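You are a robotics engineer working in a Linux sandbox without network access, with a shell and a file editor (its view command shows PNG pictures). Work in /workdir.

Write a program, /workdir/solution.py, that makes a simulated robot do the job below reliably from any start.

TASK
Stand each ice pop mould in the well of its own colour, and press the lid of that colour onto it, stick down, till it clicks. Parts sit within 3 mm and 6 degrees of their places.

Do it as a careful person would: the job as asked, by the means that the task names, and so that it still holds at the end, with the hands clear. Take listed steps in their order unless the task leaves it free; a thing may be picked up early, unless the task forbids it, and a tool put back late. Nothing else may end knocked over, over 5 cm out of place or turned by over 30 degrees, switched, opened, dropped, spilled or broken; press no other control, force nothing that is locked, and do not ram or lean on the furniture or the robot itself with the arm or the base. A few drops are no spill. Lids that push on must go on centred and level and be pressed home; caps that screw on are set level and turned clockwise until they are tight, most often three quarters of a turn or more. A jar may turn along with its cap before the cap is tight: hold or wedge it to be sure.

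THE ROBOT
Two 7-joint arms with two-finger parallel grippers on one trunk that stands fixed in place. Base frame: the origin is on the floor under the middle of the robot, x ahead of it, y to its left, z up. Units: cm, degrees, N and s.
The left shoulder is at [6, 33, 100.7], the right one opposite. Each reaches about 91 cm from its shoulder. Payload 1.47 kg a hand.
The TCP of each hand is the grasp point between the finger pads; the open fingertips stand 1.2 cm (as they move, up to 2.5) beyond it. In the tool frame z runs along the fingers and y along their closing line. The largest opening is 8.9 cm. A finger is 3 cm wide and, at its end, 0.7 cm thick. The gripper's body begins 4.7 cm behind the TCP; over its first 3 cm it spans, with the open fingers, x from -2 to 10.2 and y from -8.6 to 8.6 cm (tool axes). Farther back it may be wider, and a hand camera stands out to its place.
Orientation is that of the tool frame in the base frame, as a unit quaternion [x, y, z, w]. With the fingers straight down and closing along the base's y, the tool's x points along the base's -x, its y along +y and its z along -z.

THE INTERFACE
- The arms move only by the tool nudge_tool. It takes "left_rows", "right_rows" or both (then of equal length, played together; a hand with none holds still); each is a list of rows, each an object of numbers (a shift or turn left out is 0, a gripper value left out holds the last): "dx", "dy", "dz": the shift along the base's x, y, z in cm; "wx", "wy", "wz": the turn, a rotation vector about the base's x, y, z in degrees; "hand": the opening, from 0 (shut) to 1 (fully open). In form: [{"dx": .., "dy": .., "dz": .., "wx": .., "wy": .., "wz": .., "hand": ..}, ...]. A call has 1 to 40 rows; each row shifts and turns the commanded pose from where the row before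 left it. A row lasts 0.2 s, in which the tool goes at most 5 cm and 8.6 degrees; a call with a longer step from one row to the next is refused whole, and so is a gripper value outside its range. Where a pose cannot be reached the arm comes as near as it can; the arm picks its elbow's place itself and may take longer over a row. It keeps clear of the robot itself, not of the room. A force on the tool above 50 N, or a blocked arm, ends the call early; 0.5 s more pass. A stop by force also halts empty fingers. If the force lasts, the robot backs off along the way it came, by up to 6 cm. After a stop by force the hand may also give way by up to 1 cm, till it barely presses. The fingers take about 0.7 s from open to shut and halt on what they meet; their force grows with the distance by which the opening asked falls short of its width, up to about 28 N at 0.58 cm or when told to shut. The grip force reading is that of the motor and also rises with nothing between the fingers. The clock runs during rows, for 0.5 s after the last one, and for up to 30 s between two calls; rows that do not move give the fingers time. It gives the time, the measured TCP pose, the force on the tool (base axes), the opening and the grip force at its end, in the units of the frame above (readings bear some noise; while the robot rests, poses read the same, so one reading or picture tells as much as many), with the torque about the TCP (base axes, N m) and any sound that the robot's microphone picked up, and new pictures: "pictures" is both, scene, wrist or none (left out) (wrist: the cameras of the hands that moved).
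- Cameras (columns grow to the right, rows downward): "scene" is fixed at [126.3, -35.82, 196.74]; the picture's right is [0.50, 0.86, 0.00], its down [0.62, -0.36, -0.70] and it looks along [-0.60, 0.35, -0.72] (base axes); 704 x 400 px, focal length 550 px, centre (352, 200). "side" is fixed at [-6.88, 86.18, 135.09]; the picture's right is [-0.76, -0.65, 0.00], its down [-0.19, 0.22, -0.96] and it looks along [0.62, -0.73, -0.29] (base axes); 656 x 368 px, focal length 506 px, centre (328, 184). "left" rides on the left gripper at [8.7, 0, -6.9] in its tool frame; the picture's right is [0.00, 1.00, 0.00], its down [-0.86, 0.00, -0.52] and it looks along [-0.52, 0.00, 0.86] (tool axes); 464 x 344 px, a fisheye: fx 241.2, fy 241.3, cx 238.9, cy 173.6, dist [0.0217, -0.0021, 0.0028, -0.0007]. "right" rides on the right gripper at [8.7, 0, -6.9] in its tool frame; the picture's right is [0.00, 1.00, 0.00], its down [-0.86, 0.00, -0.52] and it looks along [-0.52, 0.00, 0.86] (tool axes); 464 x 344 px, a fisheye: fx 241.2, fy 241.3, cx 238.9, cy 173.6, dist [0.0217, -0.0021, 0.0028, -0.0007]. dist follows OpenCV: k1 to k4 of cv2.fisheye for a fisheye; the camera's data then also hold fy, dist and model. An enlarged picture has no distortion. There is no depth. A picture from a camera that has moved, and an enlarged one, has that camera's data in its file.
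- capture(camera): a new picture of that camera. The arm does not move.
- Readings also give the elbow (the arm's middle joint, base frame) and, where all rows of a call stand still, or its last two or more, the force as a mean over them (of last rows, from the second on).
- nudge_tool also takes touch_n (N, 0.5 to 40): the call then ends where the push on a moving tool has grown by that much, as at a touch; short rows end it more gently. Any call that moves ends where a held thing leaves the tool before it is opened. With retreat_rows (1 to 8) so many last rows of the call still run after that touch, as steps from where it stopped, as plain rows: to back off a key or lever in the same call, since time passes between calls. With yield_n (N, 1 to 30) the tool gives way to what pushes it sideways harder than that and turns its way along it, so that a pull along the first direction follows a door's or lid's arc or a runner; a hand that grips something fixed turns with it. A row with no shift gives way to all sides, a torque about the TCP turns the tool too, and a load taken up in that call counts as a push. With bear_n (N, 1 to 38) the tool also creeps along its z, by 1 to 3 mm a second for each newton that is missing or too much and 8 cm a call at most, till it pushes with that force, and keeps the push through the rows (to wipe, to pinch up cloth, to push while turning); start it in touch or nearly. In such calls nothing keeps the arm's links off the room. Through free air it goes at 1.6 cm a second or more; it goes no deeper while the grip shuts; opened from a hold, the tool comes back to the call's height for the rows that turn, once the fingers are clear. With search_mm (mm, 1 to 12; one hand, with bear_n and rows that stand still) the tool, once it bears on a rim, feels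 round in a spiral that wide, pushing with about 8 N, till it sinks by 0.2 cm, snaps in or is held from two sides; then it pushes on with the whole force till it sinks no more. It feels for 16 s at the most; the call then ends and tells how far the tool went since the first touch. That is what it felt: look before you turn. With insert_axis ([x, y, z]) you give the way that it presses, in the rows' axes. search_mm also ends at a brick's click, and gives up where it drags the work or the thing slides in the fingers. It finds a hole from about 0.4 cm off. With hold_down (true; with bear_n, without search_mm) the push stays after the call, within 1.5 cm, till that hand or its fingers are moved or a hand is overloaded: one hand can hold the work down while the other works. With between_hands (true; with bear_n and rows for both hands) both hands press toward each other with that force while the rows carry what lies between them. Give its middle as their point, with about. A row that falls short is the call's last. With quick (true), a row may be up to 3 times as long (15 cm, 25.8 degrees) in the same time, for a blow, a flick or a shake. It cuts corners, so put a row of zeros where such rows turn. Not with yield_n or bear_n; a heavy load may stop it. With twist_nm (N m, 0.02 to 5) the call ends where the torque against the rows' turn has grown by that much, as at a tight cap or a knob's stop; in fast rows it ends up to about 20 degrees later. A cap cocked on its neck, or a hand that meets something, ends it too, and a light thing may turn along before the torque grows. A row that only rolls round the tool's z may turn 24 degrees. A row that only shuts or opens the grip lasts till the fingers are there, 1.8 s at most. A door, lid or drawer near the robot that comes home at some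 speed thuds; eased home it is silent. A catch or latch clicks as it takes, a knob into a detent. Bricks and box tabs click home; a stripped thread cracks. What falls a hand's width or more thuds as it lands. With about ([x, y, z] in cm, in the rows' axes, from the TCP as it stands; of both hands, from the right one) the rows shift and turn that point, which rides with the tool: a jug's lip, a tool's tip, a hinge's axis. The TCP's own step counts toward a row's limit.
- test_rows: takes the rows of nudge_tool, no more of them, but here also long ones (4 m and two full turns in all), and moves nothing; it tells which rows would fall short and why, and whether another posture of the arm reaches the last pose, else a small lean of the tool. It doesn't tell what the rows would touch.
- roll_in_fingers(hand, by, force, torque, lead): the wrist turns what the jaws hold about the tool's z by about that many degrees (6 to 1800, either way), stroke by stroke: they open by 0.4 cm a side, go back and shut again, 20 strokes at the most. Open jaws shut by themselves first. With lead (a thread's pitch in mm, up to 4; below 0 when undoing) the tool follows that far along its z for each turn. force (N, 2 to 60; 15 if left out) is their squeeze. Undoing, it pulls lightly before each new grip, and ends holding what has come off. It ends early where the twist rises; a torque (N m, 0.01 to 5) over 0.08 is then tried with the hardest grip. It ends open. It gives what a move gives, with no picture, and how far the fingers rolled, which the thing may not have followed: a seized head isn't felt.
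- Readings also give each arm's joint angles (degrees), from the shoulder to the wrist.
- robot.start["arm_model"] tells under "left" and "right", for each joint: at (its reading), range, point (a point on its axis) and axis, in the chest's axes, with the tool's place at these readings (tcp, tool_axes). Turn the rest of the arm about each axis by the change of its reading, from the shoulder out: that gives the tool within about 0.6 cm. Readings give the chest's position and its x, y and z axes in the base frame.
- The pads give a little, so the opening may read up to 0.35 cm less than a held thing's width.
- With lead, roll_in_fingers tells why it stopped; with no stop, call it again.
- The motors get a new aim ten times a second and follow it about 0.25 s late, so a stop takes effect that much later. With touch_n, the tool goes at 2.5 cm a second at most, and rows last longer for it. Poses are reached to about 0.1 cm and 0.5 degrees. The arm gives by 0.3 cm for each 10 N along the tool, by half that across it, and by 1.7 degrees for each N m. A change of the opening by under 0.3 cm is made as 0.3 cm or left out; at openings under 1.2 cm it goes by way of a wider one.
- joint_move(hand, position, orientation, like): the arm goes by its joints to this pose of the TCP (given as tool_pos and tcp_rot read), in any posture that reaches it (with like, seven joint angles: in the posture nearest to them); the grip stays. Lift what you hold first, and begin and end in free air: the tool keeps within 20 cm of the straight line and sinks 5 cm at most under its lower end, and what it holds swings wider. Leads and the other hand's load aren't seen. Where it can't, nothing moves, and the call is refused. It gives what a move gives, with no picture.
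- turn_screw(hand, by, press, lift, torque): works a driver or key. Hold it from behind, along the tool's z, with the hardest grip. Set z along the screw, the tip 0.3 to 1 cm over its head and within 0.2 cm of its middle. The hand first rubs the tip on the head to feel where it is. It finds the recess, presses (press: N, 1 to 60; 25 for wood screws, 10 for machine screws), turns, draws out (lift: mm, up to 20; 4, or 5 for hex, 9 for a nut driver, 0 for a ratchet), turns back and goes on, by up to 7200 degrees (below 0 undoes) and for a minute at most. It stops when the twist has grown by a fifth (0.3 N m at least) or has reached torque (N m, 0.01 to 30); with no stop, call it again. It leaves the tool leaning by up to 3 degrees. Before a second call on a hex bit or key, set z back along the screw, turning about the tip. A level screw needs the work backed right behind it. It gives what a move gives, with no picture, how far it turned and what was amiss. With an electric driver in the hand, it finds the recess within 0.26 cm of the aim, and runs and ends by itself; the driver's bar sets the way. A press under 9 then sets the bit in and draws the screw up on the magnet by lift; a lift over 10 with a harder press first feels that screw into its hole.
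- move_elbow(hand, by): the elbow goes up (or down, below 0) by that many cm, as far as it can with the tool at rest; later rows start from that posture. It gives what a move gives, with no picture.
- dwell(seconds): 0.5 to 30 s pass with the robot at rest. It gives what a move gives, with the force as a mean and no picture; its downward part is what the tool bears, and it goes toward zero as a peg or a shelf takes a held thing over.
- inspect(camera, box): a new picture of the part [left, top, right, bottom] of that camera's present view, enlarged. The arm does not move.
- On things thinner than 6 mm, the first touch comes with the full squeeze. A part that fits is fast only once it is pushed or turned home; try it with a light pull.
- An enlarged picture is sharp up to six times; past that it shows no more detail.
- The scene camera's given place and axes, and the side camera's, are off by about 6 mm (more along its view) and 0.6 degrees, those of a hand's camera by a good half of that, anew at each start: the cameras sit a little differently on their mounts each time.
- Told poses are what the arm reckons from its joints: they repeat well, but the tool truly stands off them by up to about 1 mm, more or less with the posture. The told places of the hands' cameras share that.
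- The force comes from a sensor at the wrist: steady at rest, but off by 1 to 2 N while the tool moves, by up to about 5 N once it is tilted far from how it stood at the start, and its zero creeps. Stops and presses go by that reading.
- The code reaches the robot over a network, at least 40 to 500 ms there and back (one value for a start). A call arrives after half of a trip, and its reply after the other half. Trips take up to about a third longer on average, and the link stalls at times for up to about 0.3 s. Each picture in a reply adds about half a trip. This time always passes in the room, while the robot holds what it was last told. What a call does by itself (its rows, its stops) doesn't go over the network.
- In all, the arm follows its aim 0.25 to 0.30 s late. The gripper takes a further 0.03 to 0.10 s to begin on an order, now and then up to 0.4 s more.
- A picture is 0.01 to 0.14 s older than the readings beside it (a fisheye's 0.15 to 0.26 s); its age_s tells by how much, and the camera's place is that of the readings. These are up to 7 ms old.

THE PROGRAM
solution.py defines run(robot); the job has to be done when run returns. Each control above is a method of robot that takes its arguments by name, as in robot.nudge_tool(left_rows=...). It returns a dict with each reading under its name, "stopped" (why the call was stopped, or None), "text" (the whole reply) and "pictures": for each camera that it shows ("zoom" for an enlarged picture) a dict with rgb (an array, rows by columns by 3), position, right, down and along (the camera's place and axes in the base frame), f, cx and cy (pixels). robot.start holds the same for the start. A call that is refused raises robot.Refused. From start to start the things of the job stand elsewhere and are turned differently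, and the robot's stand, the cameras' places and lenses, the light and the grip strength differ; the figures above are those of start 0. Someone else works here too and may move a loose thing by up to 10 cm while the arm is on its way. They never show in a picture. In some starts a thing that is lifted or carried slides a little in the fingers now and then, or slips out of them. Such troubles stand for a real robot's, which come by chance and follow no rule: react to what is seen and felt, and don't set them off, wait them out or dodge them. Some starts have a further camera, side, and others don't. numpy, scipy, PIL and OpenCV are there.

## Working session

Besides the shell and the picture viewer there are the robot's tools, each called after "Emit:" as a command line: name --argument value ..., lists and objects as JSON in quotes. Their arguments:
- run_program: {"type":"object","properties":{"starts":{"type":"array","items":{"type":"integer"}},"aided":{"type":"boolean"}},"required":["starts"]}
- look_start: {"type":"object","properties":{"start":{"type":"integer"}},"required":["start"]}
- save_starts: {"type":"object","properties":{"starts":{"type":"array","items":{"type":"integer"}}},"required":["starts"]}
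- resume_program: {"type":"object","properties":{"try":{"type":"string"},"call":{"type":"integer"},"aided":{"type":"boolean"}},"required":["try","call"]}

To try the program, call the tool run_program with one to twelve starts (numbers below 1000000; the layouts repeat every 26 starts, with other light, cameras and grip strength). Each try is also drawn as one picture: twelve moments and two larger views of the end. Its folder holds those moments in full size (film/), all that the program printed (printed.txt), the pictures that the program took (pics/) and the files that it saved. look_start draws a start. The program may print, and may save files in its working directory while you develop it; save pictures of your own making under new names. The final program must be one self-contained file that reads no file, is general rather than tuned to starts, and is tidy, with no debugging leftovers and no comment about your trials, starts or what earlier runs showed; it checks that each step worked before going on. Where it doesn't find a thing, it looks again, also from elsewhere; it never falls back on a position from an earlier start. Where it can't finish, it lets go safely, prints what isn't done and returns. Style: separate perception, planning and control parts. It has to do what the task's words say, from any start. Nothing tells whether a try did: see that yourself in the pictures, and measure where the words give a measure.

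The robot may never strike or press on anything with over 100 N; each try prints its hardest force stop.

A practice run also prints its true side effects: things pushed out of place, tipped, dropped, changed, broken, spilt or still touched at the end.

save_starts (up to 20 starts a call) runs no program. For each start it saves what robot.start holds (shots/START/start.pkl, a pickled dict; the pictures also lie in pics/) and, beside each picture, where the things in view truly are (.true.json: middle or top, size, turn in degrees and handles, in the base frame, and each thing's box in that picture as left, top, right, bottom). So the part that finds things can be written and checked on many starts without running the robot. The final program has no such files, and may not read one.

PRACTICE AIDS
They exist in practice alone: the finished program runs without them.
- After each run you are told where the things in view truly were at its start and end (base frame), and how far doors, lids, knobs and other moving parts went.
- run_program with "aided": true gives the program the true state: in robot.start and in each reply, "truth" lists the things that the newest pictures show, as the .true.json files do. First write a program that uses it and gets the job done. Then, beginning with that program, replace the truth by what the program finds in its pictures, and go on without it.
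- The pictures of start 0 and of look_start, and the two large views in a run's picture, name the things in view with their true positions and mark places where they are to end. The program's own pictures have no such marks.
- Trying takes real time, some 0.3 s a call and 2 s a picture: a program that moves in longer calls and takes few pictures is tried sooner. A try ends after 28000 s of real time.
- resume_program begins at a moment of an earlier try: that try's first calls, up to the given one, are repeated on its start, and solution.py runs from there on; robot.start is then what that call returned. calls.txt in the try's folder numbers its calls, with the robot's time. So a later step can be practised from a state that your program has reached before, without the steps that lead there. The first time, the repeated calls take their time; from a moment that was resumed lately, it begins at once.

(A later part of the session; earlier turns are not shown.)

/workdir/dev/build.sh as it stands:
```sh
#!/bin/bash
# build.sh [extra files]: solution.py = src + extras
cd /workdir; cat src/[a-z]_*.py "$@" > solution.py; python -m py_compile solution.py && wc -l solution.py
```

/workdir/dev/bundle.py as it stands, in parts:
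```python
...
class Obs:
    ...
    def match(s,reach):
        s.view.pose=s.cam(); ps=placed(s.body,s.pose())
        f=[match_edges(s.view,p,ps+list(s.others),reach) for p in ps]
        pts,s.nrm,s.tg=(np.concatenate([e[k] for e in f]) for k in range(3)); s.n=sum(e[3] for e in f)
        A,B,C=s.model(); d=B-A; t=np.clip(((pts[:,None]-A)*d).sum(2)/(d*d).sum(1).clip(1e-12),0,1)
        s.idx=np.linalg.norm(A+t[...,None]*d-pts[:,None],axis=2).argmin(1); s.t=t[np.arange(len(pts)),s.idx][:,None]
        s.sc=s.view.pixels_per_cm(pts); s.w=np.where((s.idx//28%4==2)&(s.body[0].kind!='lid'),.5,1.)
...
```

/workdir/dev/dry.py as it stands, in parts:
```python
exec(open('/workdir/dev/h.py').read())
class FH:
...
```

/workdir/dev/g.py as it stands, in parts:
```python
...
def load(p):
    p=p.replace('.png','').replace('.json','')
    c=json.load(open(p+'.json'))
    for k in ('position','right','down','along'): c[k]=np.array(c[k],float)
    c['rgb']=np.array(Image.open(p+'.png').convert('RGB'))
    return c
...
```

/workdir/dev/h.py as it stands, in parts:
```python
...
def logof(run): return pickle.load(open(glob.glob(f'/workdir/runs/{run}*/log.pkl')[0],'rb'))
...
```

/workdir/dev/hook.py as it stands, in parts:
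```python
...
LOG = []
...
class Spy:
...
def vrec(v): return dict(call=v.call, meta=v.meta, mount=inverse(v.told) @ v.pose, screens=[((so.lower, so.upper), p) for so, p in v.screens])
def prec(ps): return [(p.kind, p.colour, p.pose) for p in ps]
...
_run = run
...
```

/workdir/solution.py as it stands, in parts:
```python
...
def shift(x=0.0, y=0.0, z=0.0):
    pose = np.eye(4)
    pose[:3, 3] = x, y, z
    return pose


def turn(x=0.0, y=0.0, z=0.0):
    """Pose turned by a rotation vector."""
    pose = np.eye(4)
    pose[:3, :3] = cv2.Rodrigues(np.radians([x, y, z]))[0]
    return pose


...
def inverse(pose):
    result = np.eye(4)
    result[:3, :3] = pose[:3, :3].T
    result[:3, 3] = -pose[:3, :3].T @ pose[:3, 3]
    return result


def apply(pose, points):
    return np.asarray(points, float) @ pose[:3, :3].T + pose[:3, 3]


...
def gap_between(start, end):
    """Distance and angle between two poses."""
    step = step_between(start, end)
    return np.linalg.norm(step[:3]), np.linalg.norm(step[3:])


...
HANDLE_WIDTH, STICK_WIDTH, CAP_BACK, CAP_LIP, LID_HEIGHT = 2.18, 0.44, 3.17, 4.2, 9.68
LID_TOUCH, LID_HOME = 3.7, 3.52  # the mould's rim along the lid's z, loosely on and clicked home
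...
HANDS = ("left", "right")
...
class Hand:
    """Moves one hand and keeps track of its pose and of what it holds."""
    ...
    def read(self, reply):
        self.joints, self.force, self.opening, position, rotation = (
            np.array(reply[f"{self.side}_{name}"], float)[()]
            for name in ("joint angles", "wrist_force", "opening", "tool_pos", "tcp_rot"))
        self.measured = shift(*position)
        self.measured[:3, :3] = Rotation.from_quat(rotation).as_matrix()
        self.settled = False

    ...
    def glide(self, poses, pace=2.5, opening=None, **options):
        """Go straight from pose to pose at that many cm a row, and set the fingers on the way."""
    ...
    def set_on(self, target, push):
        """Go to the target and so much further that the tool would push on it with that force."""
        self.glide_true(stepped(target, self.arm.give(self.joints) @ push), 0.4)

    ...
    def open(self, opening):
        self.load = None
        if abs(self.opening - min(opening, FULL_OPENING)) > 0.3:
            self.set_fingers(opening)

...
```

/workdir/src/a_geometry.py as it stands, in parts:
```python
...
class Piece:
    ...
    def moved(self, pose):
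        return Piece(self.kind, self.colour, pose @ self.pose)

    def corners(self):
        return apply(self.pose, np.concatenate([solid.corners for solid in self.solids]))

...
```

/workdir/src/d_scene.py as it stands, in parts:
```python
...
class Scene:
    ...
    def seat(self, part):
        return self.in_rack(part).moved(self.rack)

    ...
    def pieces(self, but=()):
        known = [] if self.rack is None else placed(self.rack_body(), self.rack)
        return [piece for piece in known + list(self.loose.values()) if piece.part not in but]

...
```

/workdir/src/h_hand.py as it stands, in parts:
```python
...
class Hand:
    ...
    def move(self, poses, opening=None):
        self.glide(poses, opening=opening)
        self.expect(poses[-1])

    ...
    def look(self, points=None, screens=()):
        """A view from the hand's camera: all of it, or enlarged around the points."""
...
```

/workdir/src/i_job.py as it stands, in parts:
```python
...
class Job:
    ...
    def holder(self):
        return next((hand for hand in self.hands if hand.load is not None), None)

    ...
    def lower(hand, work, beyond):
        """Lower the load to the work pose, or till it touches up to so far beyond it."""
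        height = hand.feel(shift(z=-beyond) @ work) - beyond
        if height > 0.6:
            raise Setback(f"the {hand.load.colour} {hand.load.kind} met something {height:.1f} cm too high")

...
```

Emit:
run_program --starts '[1]'

```text
start 1: the program ran to its end; ended at 48 s after 25 calls; force stops 0; side effects: none; picture: runs/015_start1/film.png
truly, at the start (base frame, cm): 
truly, at the end (base frame, cm): 
113.76] -> [ 47.1  27.6  -0.2  55.5   6.2  83.8 -22.3] 13.8 
jm [ 47.  12.   0.  78.   6.  77. -22.] [ 44.13 -11.33 113.8 ] -> [ 47.1  12.   -0.1  78.1   6.1  76.9 -22.2] 16.3 
test {'dx': 3.9, 'dy': -4.6} every row is in reach
nudge {'dx': 3.9, 'dy': -4.6} [ 48.08 -15.96 113.79] [ 46.9  28.5   0.4  54.2   5.7  84.3 -21.2] left joints allow a turn about the tool's z of: [160.0, -200.0]
test {'dz': -4.4} every row is in reach
nudge {'dz': -4.4} [ 48.07 -15.94 109.46] [ 46.8  24.7   0.6  67.4   5.8  74.8 -22. ] left joints allow a turn about the tool's z of: [160.0, -200.0]
nudge {'dz': 4.4} [ 48.07 -15.93 113.73] [ 46.6  28.2   1.   54.9   5.4  83.9 -21.1] left joints allow a turn about the tool's z of: [160.0, -200.0]
nudge {'wx': 2, 'wy': -6} [ 48.08 -15.97 113.78] [ 49.6  25.   -0.2  60.4  -0.2  79.2 -19.9] left joints allow a turn about the tool's z of: [160.0, -200.0]
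test {'dz': -4.4} every row is in reach
nudge {'dz': -4.4} [ 48.01 -15.9  109.38] [ 49.4  22.    0.1  72.2  -0.3  70.3 -19.8] left joints allow a turn about the tool's z of: [160.0, -200.0]
nudge {'dz': 4.4} [ 48.02 -15.95 113.78] [ 49.2  24.8   0.4  60.6  -0.4  79.1 -19.7] left joints allow a turn about the tool's z of: [160.0, -200.0]
jm [ 47.  12.   0.  78.   6.  77. -22.] [ 44.13 -11.33 113.8 ] -> [ 45.9  11.8   1.4  78.2   5.7  76.8 -21.9] 29.1 
jm [ 30.  20.   0.  55.   5.  90. -21.] [ 56.64   1.27 121.  ] -> [ 30.   20.2   0.   54.7   4.9  90.1 -21. ] 31.0 
jm [ 30.   9.   0.  69.   5.  90. -21.] [ 51.85   4.04 121.04] -> [ 29.8   8.9   0.2  69.2   5.1  89.9 -21. ] 32.5 
jm [ 40.  20.   0.  55.   5.  90. -21.] [ 50.36  -7.04 121.  ] -> [ 39.8  19.6   0.4  55.6   4.8  89.6 -20.7] 34.1 
jm [ 40.   9.   0.  69.   5.  90. -21.] [ 46.12  -3.49 121.04] -> [ 39.4   8.8   0.7  69.4   4.8  89.7 -20.8] 35.6 
jm [ 46.  20.   0.  55.   5.  90. -21.] [ 45.93 -11.46 121.  ] -> [ 43.4  19.9   4.   55.3   3.4  89.7 -20.3] 37.3 
jm [ 46.   9.   0.  69.   5.  90. -21.] [ 42.09  -7.48 121.04] -> [ 42.5   8.8   4.1  69.4   4.2  89.5 -20.4] 38.8 
jm [ 53.  20.   0.  55.   5.  90. -21.] [ 40.22 -16.   121.  ] -> [ 51.6  19.7   2.2  55.4   4.1  89.8 -20.5] 41.1 
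jm [ 53.   9.   0.  69.   5.  90. -21.] [ 36.89 -11.58 121.04] -> [ 51.1   8.9   2.5  69.2   4.3  89.8 -20.5] 43.4 
jm [ 60.  20.   0.  55.   5.  90. -21.] [ 33.99 -19.81 121.  ] -> [ 59.8  19.8   0.3  55.4   4.8  89.8 -20.9] 45.9 
jm [ 60.   9.   0.  69.   5.  90. -21.] [ 31.22 -15.02 121.04] -> [ 59.4   9.1   0.7  68.9   4.9  90.  -20.8] 48.2
```

```bash
cd /workdir; ls runs; head -5 runs/015_start1/printed.txt | cut -c1-250; cat runs/013_start1/pics/*_left.json | tail -c 600; ls runs/013_start1/pics | sort -n | tail -4; sed -n 270,292p runs/013_start1/calls.txt
```

```text
002_start1
003_start0
004_start0
005_start0
006_start9
007_start0
008_start0
009_start0
010_start0
011_start0
012_start0
013_start0
013_start1
015_start1
jm [-22. -12.   0.  88.   0. 100.   0.] [ 42.8  -47.86 122.15] -> [-21.2 -12.   -0.8  88.    0.  100.    0.2] 3.7 
jm [  4.8   8.7   6.9 121.8 104.6  87.4  47.7] [ 51.52  -0.19 112.  ] -> [  7.8   8.8   3.7 121.7 104.8  87.9  47.8] 8.5 
jm [ 46.89  19.98   0.    55.63   5.6   90.49 -21.24] [ 44.86 -12.07 120.44] -> [ 44.   20.1   4.5  55.6   3.7  90.5 -20.4] 11.7 
jm [ 47.  28.   0.  55.   6.  84. -22.] [ 48.08 -15.78 113.76] -> [ 47.1  27.6  -0.2  55.5   6.2  83.8 -22.3] 13.8 
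jm [ 47.  12.   0.  78.   6.  77. -22.] [ 44.13 -11.33 113.8 ] -> [ 47.1  12.   -0.1  78.1   6.1  76.9 -22.2] 16.3 
0028, -0.0007], "model": "fisheye", "age_s": 0.231}{"position": [53.99, -18.03, 125.91], "right": [-0.0007, -1.0, 0.0012], "down": [-0.9767, 0.0004, -0.2147], "along": [0.2147, -0.0014, -0.9767], "f": 241.2, "cx": 238.9, "cy": 173.6, "fy": 241.3, "dist": [0.0217, -0.0021, 0.0028, -0.0007], "model": "fisheye", "age_s": 0.231}{"position": [46.7, -17.51, 123.28], "right": [-0.9274, -0.3741, 0.0022], "down": [-0.3585, 0.8902, 0.2812], "along": [-0.1071, 0.26, -0.9596], "f": 241.2, "cx": 238.9, "cy": 173.6, "fy": 241.3, "dist": [0.0217, -0.0021, 0.0028, -0.0007], "model": "fisheye", "age_s": 0.253}491_zoom.json
491_zoom.png
492_zoom.json
492_zoom.png
270 610.5 s nudge_tool
271 612.1 s nudge_tool
272 615.2 s joint_move
273 619.7 s joint_move
274 622.5 s joint_move
275 624.5 s joint_move
276 628.6 s joint_move
277 629.5 s capture
278 631.5 s joint_move
279 632.4 s capture
280 635.2 s joint_move
281 636.2 s capture
282 638.3 s joint_move
283 639.3 s capture
284 647.4 s joint_move
285 648.3 s capture
286 652.8 s joint_move
287 653.8 s capture
288 657.0 s joint_move
289 658.0 s capture
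290 660.4 s joint_move
291 661.3 s capture
292 675.0 s joint_move
```

```bash
cd /workdir; cat > dev/mkexp.py <<'EOF'
# mkexp.py START LOGRUN body.py : builds solution.py for resume_program, with the start's constants embedded
import sys,pickle,glob,numpy as np
st=pickle.load(open(f'/workdir/shots/{sys.argv[1]}/start.pkl','rb'))
def plain(x):
    if isinstance(x,dict): return {k:plain(v) for k,v in x.items()}
    if isinstance(x,np.ndarray): return x.tolist()
    if isinstance(x,(list,tuple)): return [plain(v) for v in x]
    if isinstance(x,np.generic): return x.item()
    return x
src=''.join(open(f).read() for f in sorted(glob.glob('/workdir/src/[a-z]_*.py')))
src+='\nARM_MODEL=%r\n'%plain(st['arm_model'])
src+='''
np.set_printoptions(suppress=True, precision=2, linewidth=200)
def short(t): return ' | '.join(l for l in t.split('\\n') if not re.match(r'(left|right)_|chest|time',l))
def six(T): return np.r_[T[:3,3],Rotation.from_matrix(T[:3,:3]).as_rotvec(degrees=True)]
class Resumed:
    def __init__(s,r):
        s.r=r; s.Refused=r.Refused
        pics={h:r.capture(camera=h)['pictures'][h] for h in HANDS}
        s.start=dict(r.dwell(seconds=0.5)); s.start['arm_model']=ARM_MODEL; s.start['pictures']=pics
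    def __getattr__(s,n):
        def f(**k):
            s.last=getattr(s.r,n)(**k); return s.last
        return f
'''
open('/workdir/solution.py','w').write(src+open(sys.argv[2]).read())
EOF
cat > tmp/a.py <<'EOF'
exec(open('/workdir/dev/h.py').read())
L=logof('013_start1')
for r in L[-2:]:
    print(r['by'],repr(np.round(r['result'][0],5).tolist()),[ (b[0],b[1],np.round(b[2],5).tolist()) for b in r['body']], np.round(r['pose'],5).tolist())
EOF
python tmp/a.py
```

```text
measure_load [[0.3544, -0.92572, 0.1321, 44.07008], [-0.86009, -0.37814, -0.34241, -10.911], [0.36693, 0.00773, -0.93022, 114.50431], [0.0, 0.0, 0.0, 1.0]] [('lid', 'yellow', [[-0.0, -0.96593, -0.25882, 0.05571], [1.0, -0.0, 0.0, 0.0], [-0.0, -0.25882, 0.96593, -0.20792], [0.0, 0.0, 0.0, 1.0]])] [[0.36216, -0.92738, 0.09387, 44.19974], [-0.89625, -0.37412, -0.23828, -11.36392], [0.25609, 0.00217, -0.96665, 114.35312], [0.0, 0.0, 0.0, 1.0]]
measure_seated [[-0.93307, 0.3597, 0.00086, 48.07186], [-0.3597, -0.93307, -0.00078, -16.02678], [0.00052, -0.00104, 1.0, 99.41893], [0.0, 0.0, 0.0, 1.0]] [('mould', 'yellow', [[1.0, -0.0, -0.0, 0.0], [-0.0, 1.0, 0.0, 0.0], [-0.0, 0.0, 1.0, -8.43], [0.0, 0.0, 0.0, 1.0]])] [[-0.92778, 0.37314, 0.00111, 48.13862], [-0.37314, -0.92778, -2e-05, -15.88822], [0.00102, -0.00044, 1.0, 99.38273], [0.0, 0.0, 0.0, 1.0]]
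```

```bash
cd /workdir; cat > tmp/exp.py <<'EOF'
def run(robot):
    robot=Resumed(robot)
    L,R=[Hand(robot,s) for s in HANDS]
    print(robot.start['text'])
    tool=np.array([[0.36216, -0.92738, 0.09387, 44.19974], [-0.89625, -0.37412, -0.23828, -11.36392], [0.25609, 0.00217, -0.96665, 114.35312], [0.0, 0.0, 0.0, 1.0]])
    res=np.array([[0.3544, -0.92572, 0.1321, 44.07008], [-0.86009, -0.37814, -0.34241, -10.911], [0.36693, 0.00773, -0.93022, 114.50431], [0.0, 0.0, 0.0, 1.0]])
    lp=np.array([[-0.0, -0.96593, -0.25882, 0.05571], [1.0, -0.0, 0.0, 0.0], [-0.0, -0.25882, 0.96593, -0.20792], [0.0, 0.0, 0.0, 1.0]])
    load=inverse(tool)@res@lp
    rim=np.array([[-0.93307, 0.3597, 0.00086, 48.07186], [-0.3597, -0.93307, -0.00078, -16.02678], [0.00052, -0.00104, 1.0, 99.41893], [0.0, 0.0, 0.0, 1.0]])
    works=[rim@shift(z=LID_TOUCH)@turn(x=180)@turn(z=a)@inverse(load) for a in (0,180)]
    work=min(works,key=lambda w:gap_between(w,L.pose)[1])
    print('work',six(work),gap_between(work,L.pose))
    def go(poses,**k):
        L.glide(poses,**k); print('glide',six(poses[-1]),'->',six(L.measured),L.joints,short(robot.last['text']))
        if gap_between(L.measured,poses[-1])[0]>.8: L.pose=L.measured
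    above=shift(z=11.7)@work
    go([above]); go([shift(z=7.2)@work])
    print(robot.test_rows(left_rows=[{'dz':-3}])['text'])
    print(robot.test_rows(left_rows=[{'dx':-3,'dy':3}])['text'])
    if gap_between(L.measured,shift(z=7.2)@work)[0]>.8: return
    go([shift(z=1.1)@work],pace=1.0)
    F0,T0=np.array(robot.last['left_wrist_force']),np.array(robot.last['left_wrist_torque'])
    lid=work@load; axis=lid[:3,2]
    for d in [(0,0),(.2,0),(-.2,0),(0,.2),(0,-.2),(.35,0),(-.35,0),(0,.35),(0,-.35),(.2,.2),(-.2,.2),(.2,-.2),(-.2,-.2)]:
        spot=shift(*lid[:3,:2]@d)@work
        L.glide([shift(z=1.1)@spot],1.0)
        L.set_on(spot,6*axis)
        F,T=np.array(robot.last['left_wrist_force'])-F0,np.array(robot.last['left_wrist_torque'])-T0
        now=L.measured@load; lip=apply(now,[0,0,CAP_LIP])
        Tl=now[:3,:3].T@(100*T-np.cross(lip-L.measured[:3,3],F)); Fl=now[:3,:3].T@F
        print(d,'lid at',apply(inverse(lid),apply(now,[0,0,CAP_LIP]))-[0,0,CAP_LIP],'F',Fl,'T',Tl,'contact',np.array([-Tl[1],Tl[0]])/Fl[2],robot.last['left_wrist_torque'],short(robot.last['text'])[:40])
        if L.clicked: break
        L.glide([shift(z=1.1)@spot],1.0)
EOF
python dev/mkexp.py 1 tmp/exp.py; python -m py_compile solution.py
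```

```text
(no output)
```

Emit:
resume_program --try "013_start1" --call 429

```text
start 1: the program ran to its end; ended at 1056 s after 47 calls; force stops 1, the hardest at 52 N; side effects: pops lid yellow is still touched; picture: runs/016_start1/film.png
truly, at the start (base frame, cm): 
truly, at the end (base frame, cm): ice pop stand middle [46.8, -12.6, 92.1], turned 111.0 degrees; ice pop mould middle [50.0, -20.8, 95.2], turned 109.0 degrees; ice pop mould middle [48.5, -16.7, 95.3], turned -69.0 degrees; ice pop mould middle [46.8, -12.6, 95.2], turned 111.0 degrees; ice pop mould middle [45.2, -8.5, 95.2], turned 111.0 degrees; ice pop mould middle [43.6, -4.3, 95.2], turned 111.0 degrees; ice pop lid middle [61.9, -20.8, 94.9], turned -74.0 degrees; ice pop lid middle [47.9, -15.2, 99.5], turned -69.0 degrees; ice pop lid middle [66.6, -31.4, 92.1], turned -118.0 degrees; ice pop lid middle [45.2, -8.5, 98.1], turned -69.0 degrees; ice pop lid middle [43.6, -4.3, 98.1], turned -68.0 degrees; orange half middle [71.0, -20.0, 91.8], turned 90.0 degrees; orange half middle [71.0, -11.0, 91.8], turned 90.0 degrees; walnut middle [70.2, -32.4, 91.4], turned 128.0 degrees; walnut middle [70.1, -36.4, 91.2], turned 116.0 degrees; juice glass middle [73.0, 5.0, 94.5], turned 90.0 degrees
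143.33 -99.23  13.48] [ 47.1  28.2   2.2  62.9   1.8  79.1 -20.5] left joints allow a turn about the tool's z of: [160.0, -200.0] | stops so far: 1, the hardest at 52 N | stopped in row 7 (left hand): the force on the tool passed its limit at 52 N (the readings are from after the stop); the commanded pose is now the measured one
(0, 0) lid at [ 0.03 -0.   -0.68] F [  0.69   5.03 -15.52] T [13.4  22.22 -2.54] contact [ 1.43 -0.86] [0.14, 0.33, 0.07] left joints allow a turn about the tool'
(0.2, 0) lid at [ 0.17  0.01 -0.69] F [  1.04   3.11 -13.72] T [12.91 15.24  5.52] contact [ 1.11 -0.94] [0.09, 0.25, -0.01] left joints allow a turn about the tool'
(-0.2, 0) lid at [-0.16 -0.   -0.67] F [  0.94   2.4  -13.32] T [11.52 -2.1   1.54] contact [-0.16 -0.86] [0.14, 0.08, 0.03] left joints allow a turn about the tool'
(0, 0.2) lid at [ 0.1   0.08 -0.65] F [  1.56   1.49 -13.41] T [ 9.84 13.36 -1.46] contact [ 1.   -0.73] [0.06, 0.24, 0.06] left joints allow a turn about the tool'
(0, -0.2) lid at [ 0.03 -0.23 -0.68] F [  0.91   4.29 -13.44] T [ 9.79 12.75 -2.56] contact [ 0.95 -0.73] [0.17, 0.25, 0.07] left joints allow a turn about the tool'
(0.35, 0) lid at [ 0.43 -0.15 -0.66] F [  1.1    1.5  -14.42] T [ 8.8  13.48 -1.67] contact [ 0.93 -0.61] [0.08, 0.23, 0.06] left joints allow a turn about the tool'
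(-0.35, 0) lid at [-0.38 -0.07 -0.66] F [  0.94   1.52 -13.02] T [ 10.07 -18.49  -1.34] contact [-1.42 -0.77] [0.18, -0.08, 0.06] left joints allow a turn about the tool'
(0, 0.35) lid at [ 0.03  0.26 -0.67] F [  1.07   1.52 -13.51] T [ 7.52 21.76  2.42] contact [ 1.61 -0.56] [0.06, 0.31, 0.02] left joints allow a turn about the tool'
(0, -0.35) lid at [ 0.02 -0.32 -0.72] F [  0.94   4.59 -14.85] T [ 9.7  12.01 -1.51] contact [ 0.81 -0.65] [0.19, 0.25, 0.06] left joints allow a turn about the tool'
(0.2, 0.2) lid at [ 0.3   0.16 -0.7 ] F [  1.05   2.37 -12.64] T [13.06 17.54  5.29] contact [ 1.39 -1.03] [0.05, 0.26, -0.01] left joints allow a turn about the tool'
(-0.2, 0.2) lid at [-0.22  0.13 -0.63] F [ -0.23   0.07 -13.5 ] T [14.55 -6.01 -0.02] contact [-0.44 -1.08] [0.06, -0.04, 0.04] left joints allow a turn about the tool'
(0.2, -0.2) lid at [ 0.3  -0.25 -0.67] F [  0.72   1.6  -13.92] T [ 9.68 12.99 -3.79] contact [ 0.93 -0.7 ] [0.08, 0.21, 0.08] left joints allow a turn about the tool'
(-0.2, -0.2) lid at [-0.19 -0.17 -0.67] F [  0.71   1.55 -12.72] T [10.11  1.65 -1.64] contact [ 0.13 -0.8 ] [0.11, 0.1, 0.06] left joints allow a turn about the tool'
```

```bash
cd /workdir; head -32 runs/016_start1/printed.txt | cut -c1-420
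```

```text
time: 984.9
left_tool_pos: [44.25, -11.34, 114.37]
left_tcp_rot: [0.821, -0.555, 0.108, 0.076]
left_wrist_force: [-0.4, 0.0, 1.9]
left_mean force: [-0.29, 0.0, 1.94]
left_wrist_torque: [0.07, -0.04, 0.05]
left_opening: 3.6
left_grasp_force: 27.8
left_joint angles: [42.9, 11.6, 4.8, 78.0, 4.7, 76.5, -21.2]
left_elbow: [13.8, 25.21, 128.31]
right_tool_pos: [42.81, -47.86, 122.17]
right_tcp_rot: [0.981, -0.191, 0.036, 0.005]
right_wrist_force: [0.3, 0.1, -0.1]
right_mean force: [0.27, 0.15, -0.06]
right_wrist_torque: [-0.03, 0.07, -0.02]
right_opening: 2.4
right_grasp_force: 0.1
right_joint angles: [-18.5, -12.2, -2.9, 88.2, -0.5, 99.8, 0.5]
right_elbow: [4.9, -32.89, 130.4]
chest position: [-0.02, 0.0, 100.69]
chest axes: [[1.0, 0.0, 0.0], [0.0, 1.0, 0.0], [0.0, 0.0, 1.0]]
work [ 48.19 -16.47 102.7  144.2  -99.52  10.63] (np.float64(13.341275793838294), np.float64(7.028128859793921))
glide [ 48.19 -16.47 114.4  144.2  -99.52  10.63] -> [ 47.8  -16.04 114.28 143.81 -99.44  11.05] [ 47.1  44.1   4.9  25.   -0.8 102.7 -19.1] left hand out of reach, approached as far as the arm can: row 3 (row 3: the arm is stretched; short by 0.6 cm and 1.0 degrees) | left joints allow a turn about the tool's z of: [160.0, -200.0]
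glide [ 48.19 -16.47 109.9  144.2  -99.52  10.63] -> [ 47.72 -15.99 109.96 143.94 -99.23  11.22] [ 45.4  31.2   5.4  54.7  -0.1  85.8 -19.4] left joints allow a turn about the tool's z of: [160.0, -200.0]
every row is in reach
every row is in reach
glide [ 48.19 -16.47 103.8  144.2  -99.52  10.63] -> [ 47.87 -16.15 108.17 143.33 -99.23  13.48] [ 47.1  28.2   2.2  62.9   1.8  79.1 -20.5] left joints allow a turn about the tool's z of: [160.0, -200.0] | stops so far: 1, the hardest at 52 N | stopped in row 7 (left hand): the force on the tool passed its limit at 52 N (the readings are from after the stop); the commanded pose is now the measured one
(0, 0) lid at [ 0.03 -0.   -0.68] F [  0.69   5.03 -15.52] T [13.4  22.22 -2.54] contact [ 1.43 -0.86] [0.14, 0.33, 0.07] left joints allow a turn about the tool'
(0.2, 0) lid at [ 0.17  0.01 -0.69] F [  1.04   3.11 -13.72] T [12.91 15.24  5.52] contact [ 1.11 -0.94] [0.09, 0.25, -0.01] left joints allow a turn about the tool'
(-0.2, 0) lid at [-0.16 -0.   -0.67] F [  0.94   2.4  -13.32] T [11.52 -2.1   1.54] contact [-0.16 -0.86] [0.14, 0.08, 0.03] left joints allow a turn about the tool'
(0, 0.2) lid at [ 0.1   0.08 -0.65] F [  1.56   1.49 -13.41] T [ 9.84 13.36 -1.46] contact [ 1.   -0.73] [0.06, 0.24, 0.06] left joints allow a turn about the tool'
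(0, -0.2) lid at [ 0.03 -0.23 -0.68] F [  0.91   4.29 -13.44] T [ 9.79 12.75 -2.56] contact [ 0.95 -0.73] [0.17, 0.25, 0.07] left joints allow a turn about the tool'
```

View /workdir/runs/016_start1/film.png

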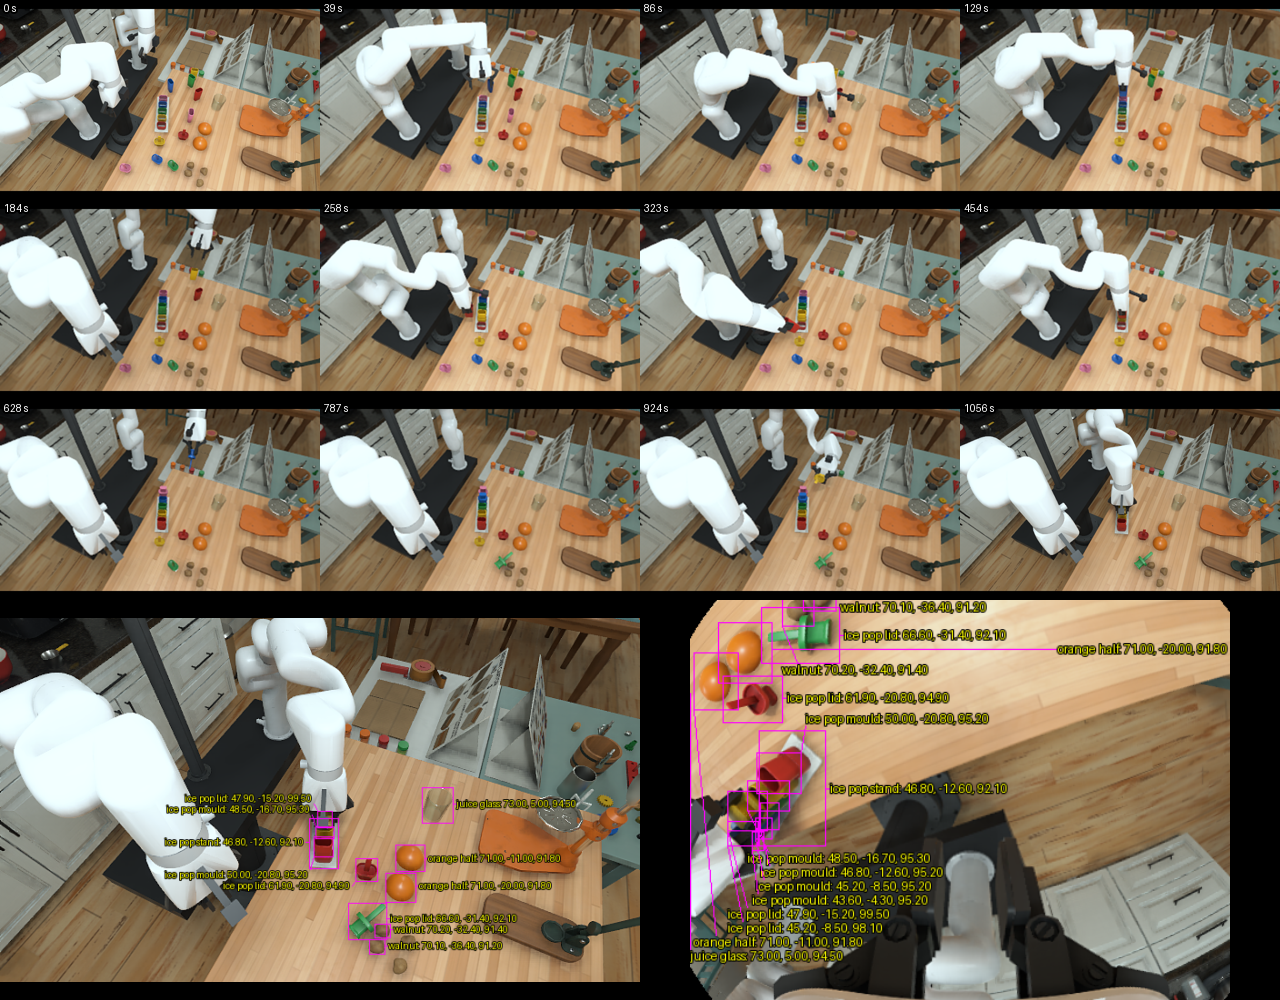

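```bash
cd /workdir
cat > tmp/exp.py <<'EOF'
def np_(s, efforts):
    if s.holder is not None: return s.holder.load.part
    for part in (('mould','pink'),('lid','pink')):
        if part not in s.scene.seated and part in s.scene.loose and efforts[part] < 12: return part
    raise KeyboardInterrupt
Job.next_part = np_
_read = Hand.read
def read(s, reply):
    _read(s, reply); s.torque = np.array(reply[s.side + '_wrist_torque'], float)
Hand.read = read
def press_on(self, hand, work):
    load0 = hand.load; lid = work @ load0.pose; axis = lid[:3, 2]
    mould = self.scene.seat(('mould', 'pink'))
    def shots(tag):
        v1 = hand.look(hand.load.moved(hand.pose).corners())
        v2 = hand.look(np.r_[apply(mould.pose, mould.solids[0].upper), apply(hand.pose @ load0.pose, load0.solids[0].corners)])
        LOG.append(dict(what='shots', tag=tag, views=[vrec(v1), vrec(v2)], tool=hand.pose, load=load0.pose, work=work, others=prec(self.scene.pieces())))
    shots('near')
    hand.move([shift(z=3.0) @ work]); shots('mid')
    self.lower(hand, shift(z=1.1) @ work, 0.0); shots('low')
    F0, T0 = hand.force, hand.torque
    ds = [(r * np.cos(a), r * np.sin(a)) for r, n, o in ((.45, 8, 0), (.3, 8, 0), (.17, 8, 0)) for a in np.radians(np.arange(n) * 360 / n + o)] + [(0, 0)]
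    for d in ds:
        spot = shift(*lid[:3, :2] @ d) @ work
        hand.glide([shift(z=1.1) @ spot], 1.0)
        hand.set_on(spot, 4 * axis)
        F, T = hand.force - F0, hand.torque - T0
        now = hand.measured @ load0.pose; lip = apply(now, [0, 0, CAP_LIP])
        Tl = now[:3, :3].T @ (100 * T - np.cross(lip - hand.measured[:3, 3], F)); Fl = now[:3, :3].T @ F
        at = apply(inverse(lid), lip) - [0, 0, CAP_LIP]
        LOG.append(dict(what='probe', d=d, at=at, F=Fl, T=Tl, tool=hand.measured))
        print('PROBE', np.array(d), 'at', at, 'F', Fl, 'T', Tl, 'contact', np.array([-Tl[1], Tl[0]]) / Fl[2])
        if hand.clicked: break
        hand.glide([shift(z=1.1) @ spot], 1.0)
    raise KeyboardInterrupt
Job.press_on = press_on
def run(robot):
    try: _run(Spy(robot))
    except KeyboardInterrupt: pass
    except Exception: traceback.print_exc(file=sys.stdout)
    pickle.dump(LOG, open('log.pkl', 'wb'))
EOF
dev/build.sh dev/hook.py tmp/exp.py
```

```text
1831 solution.py
```

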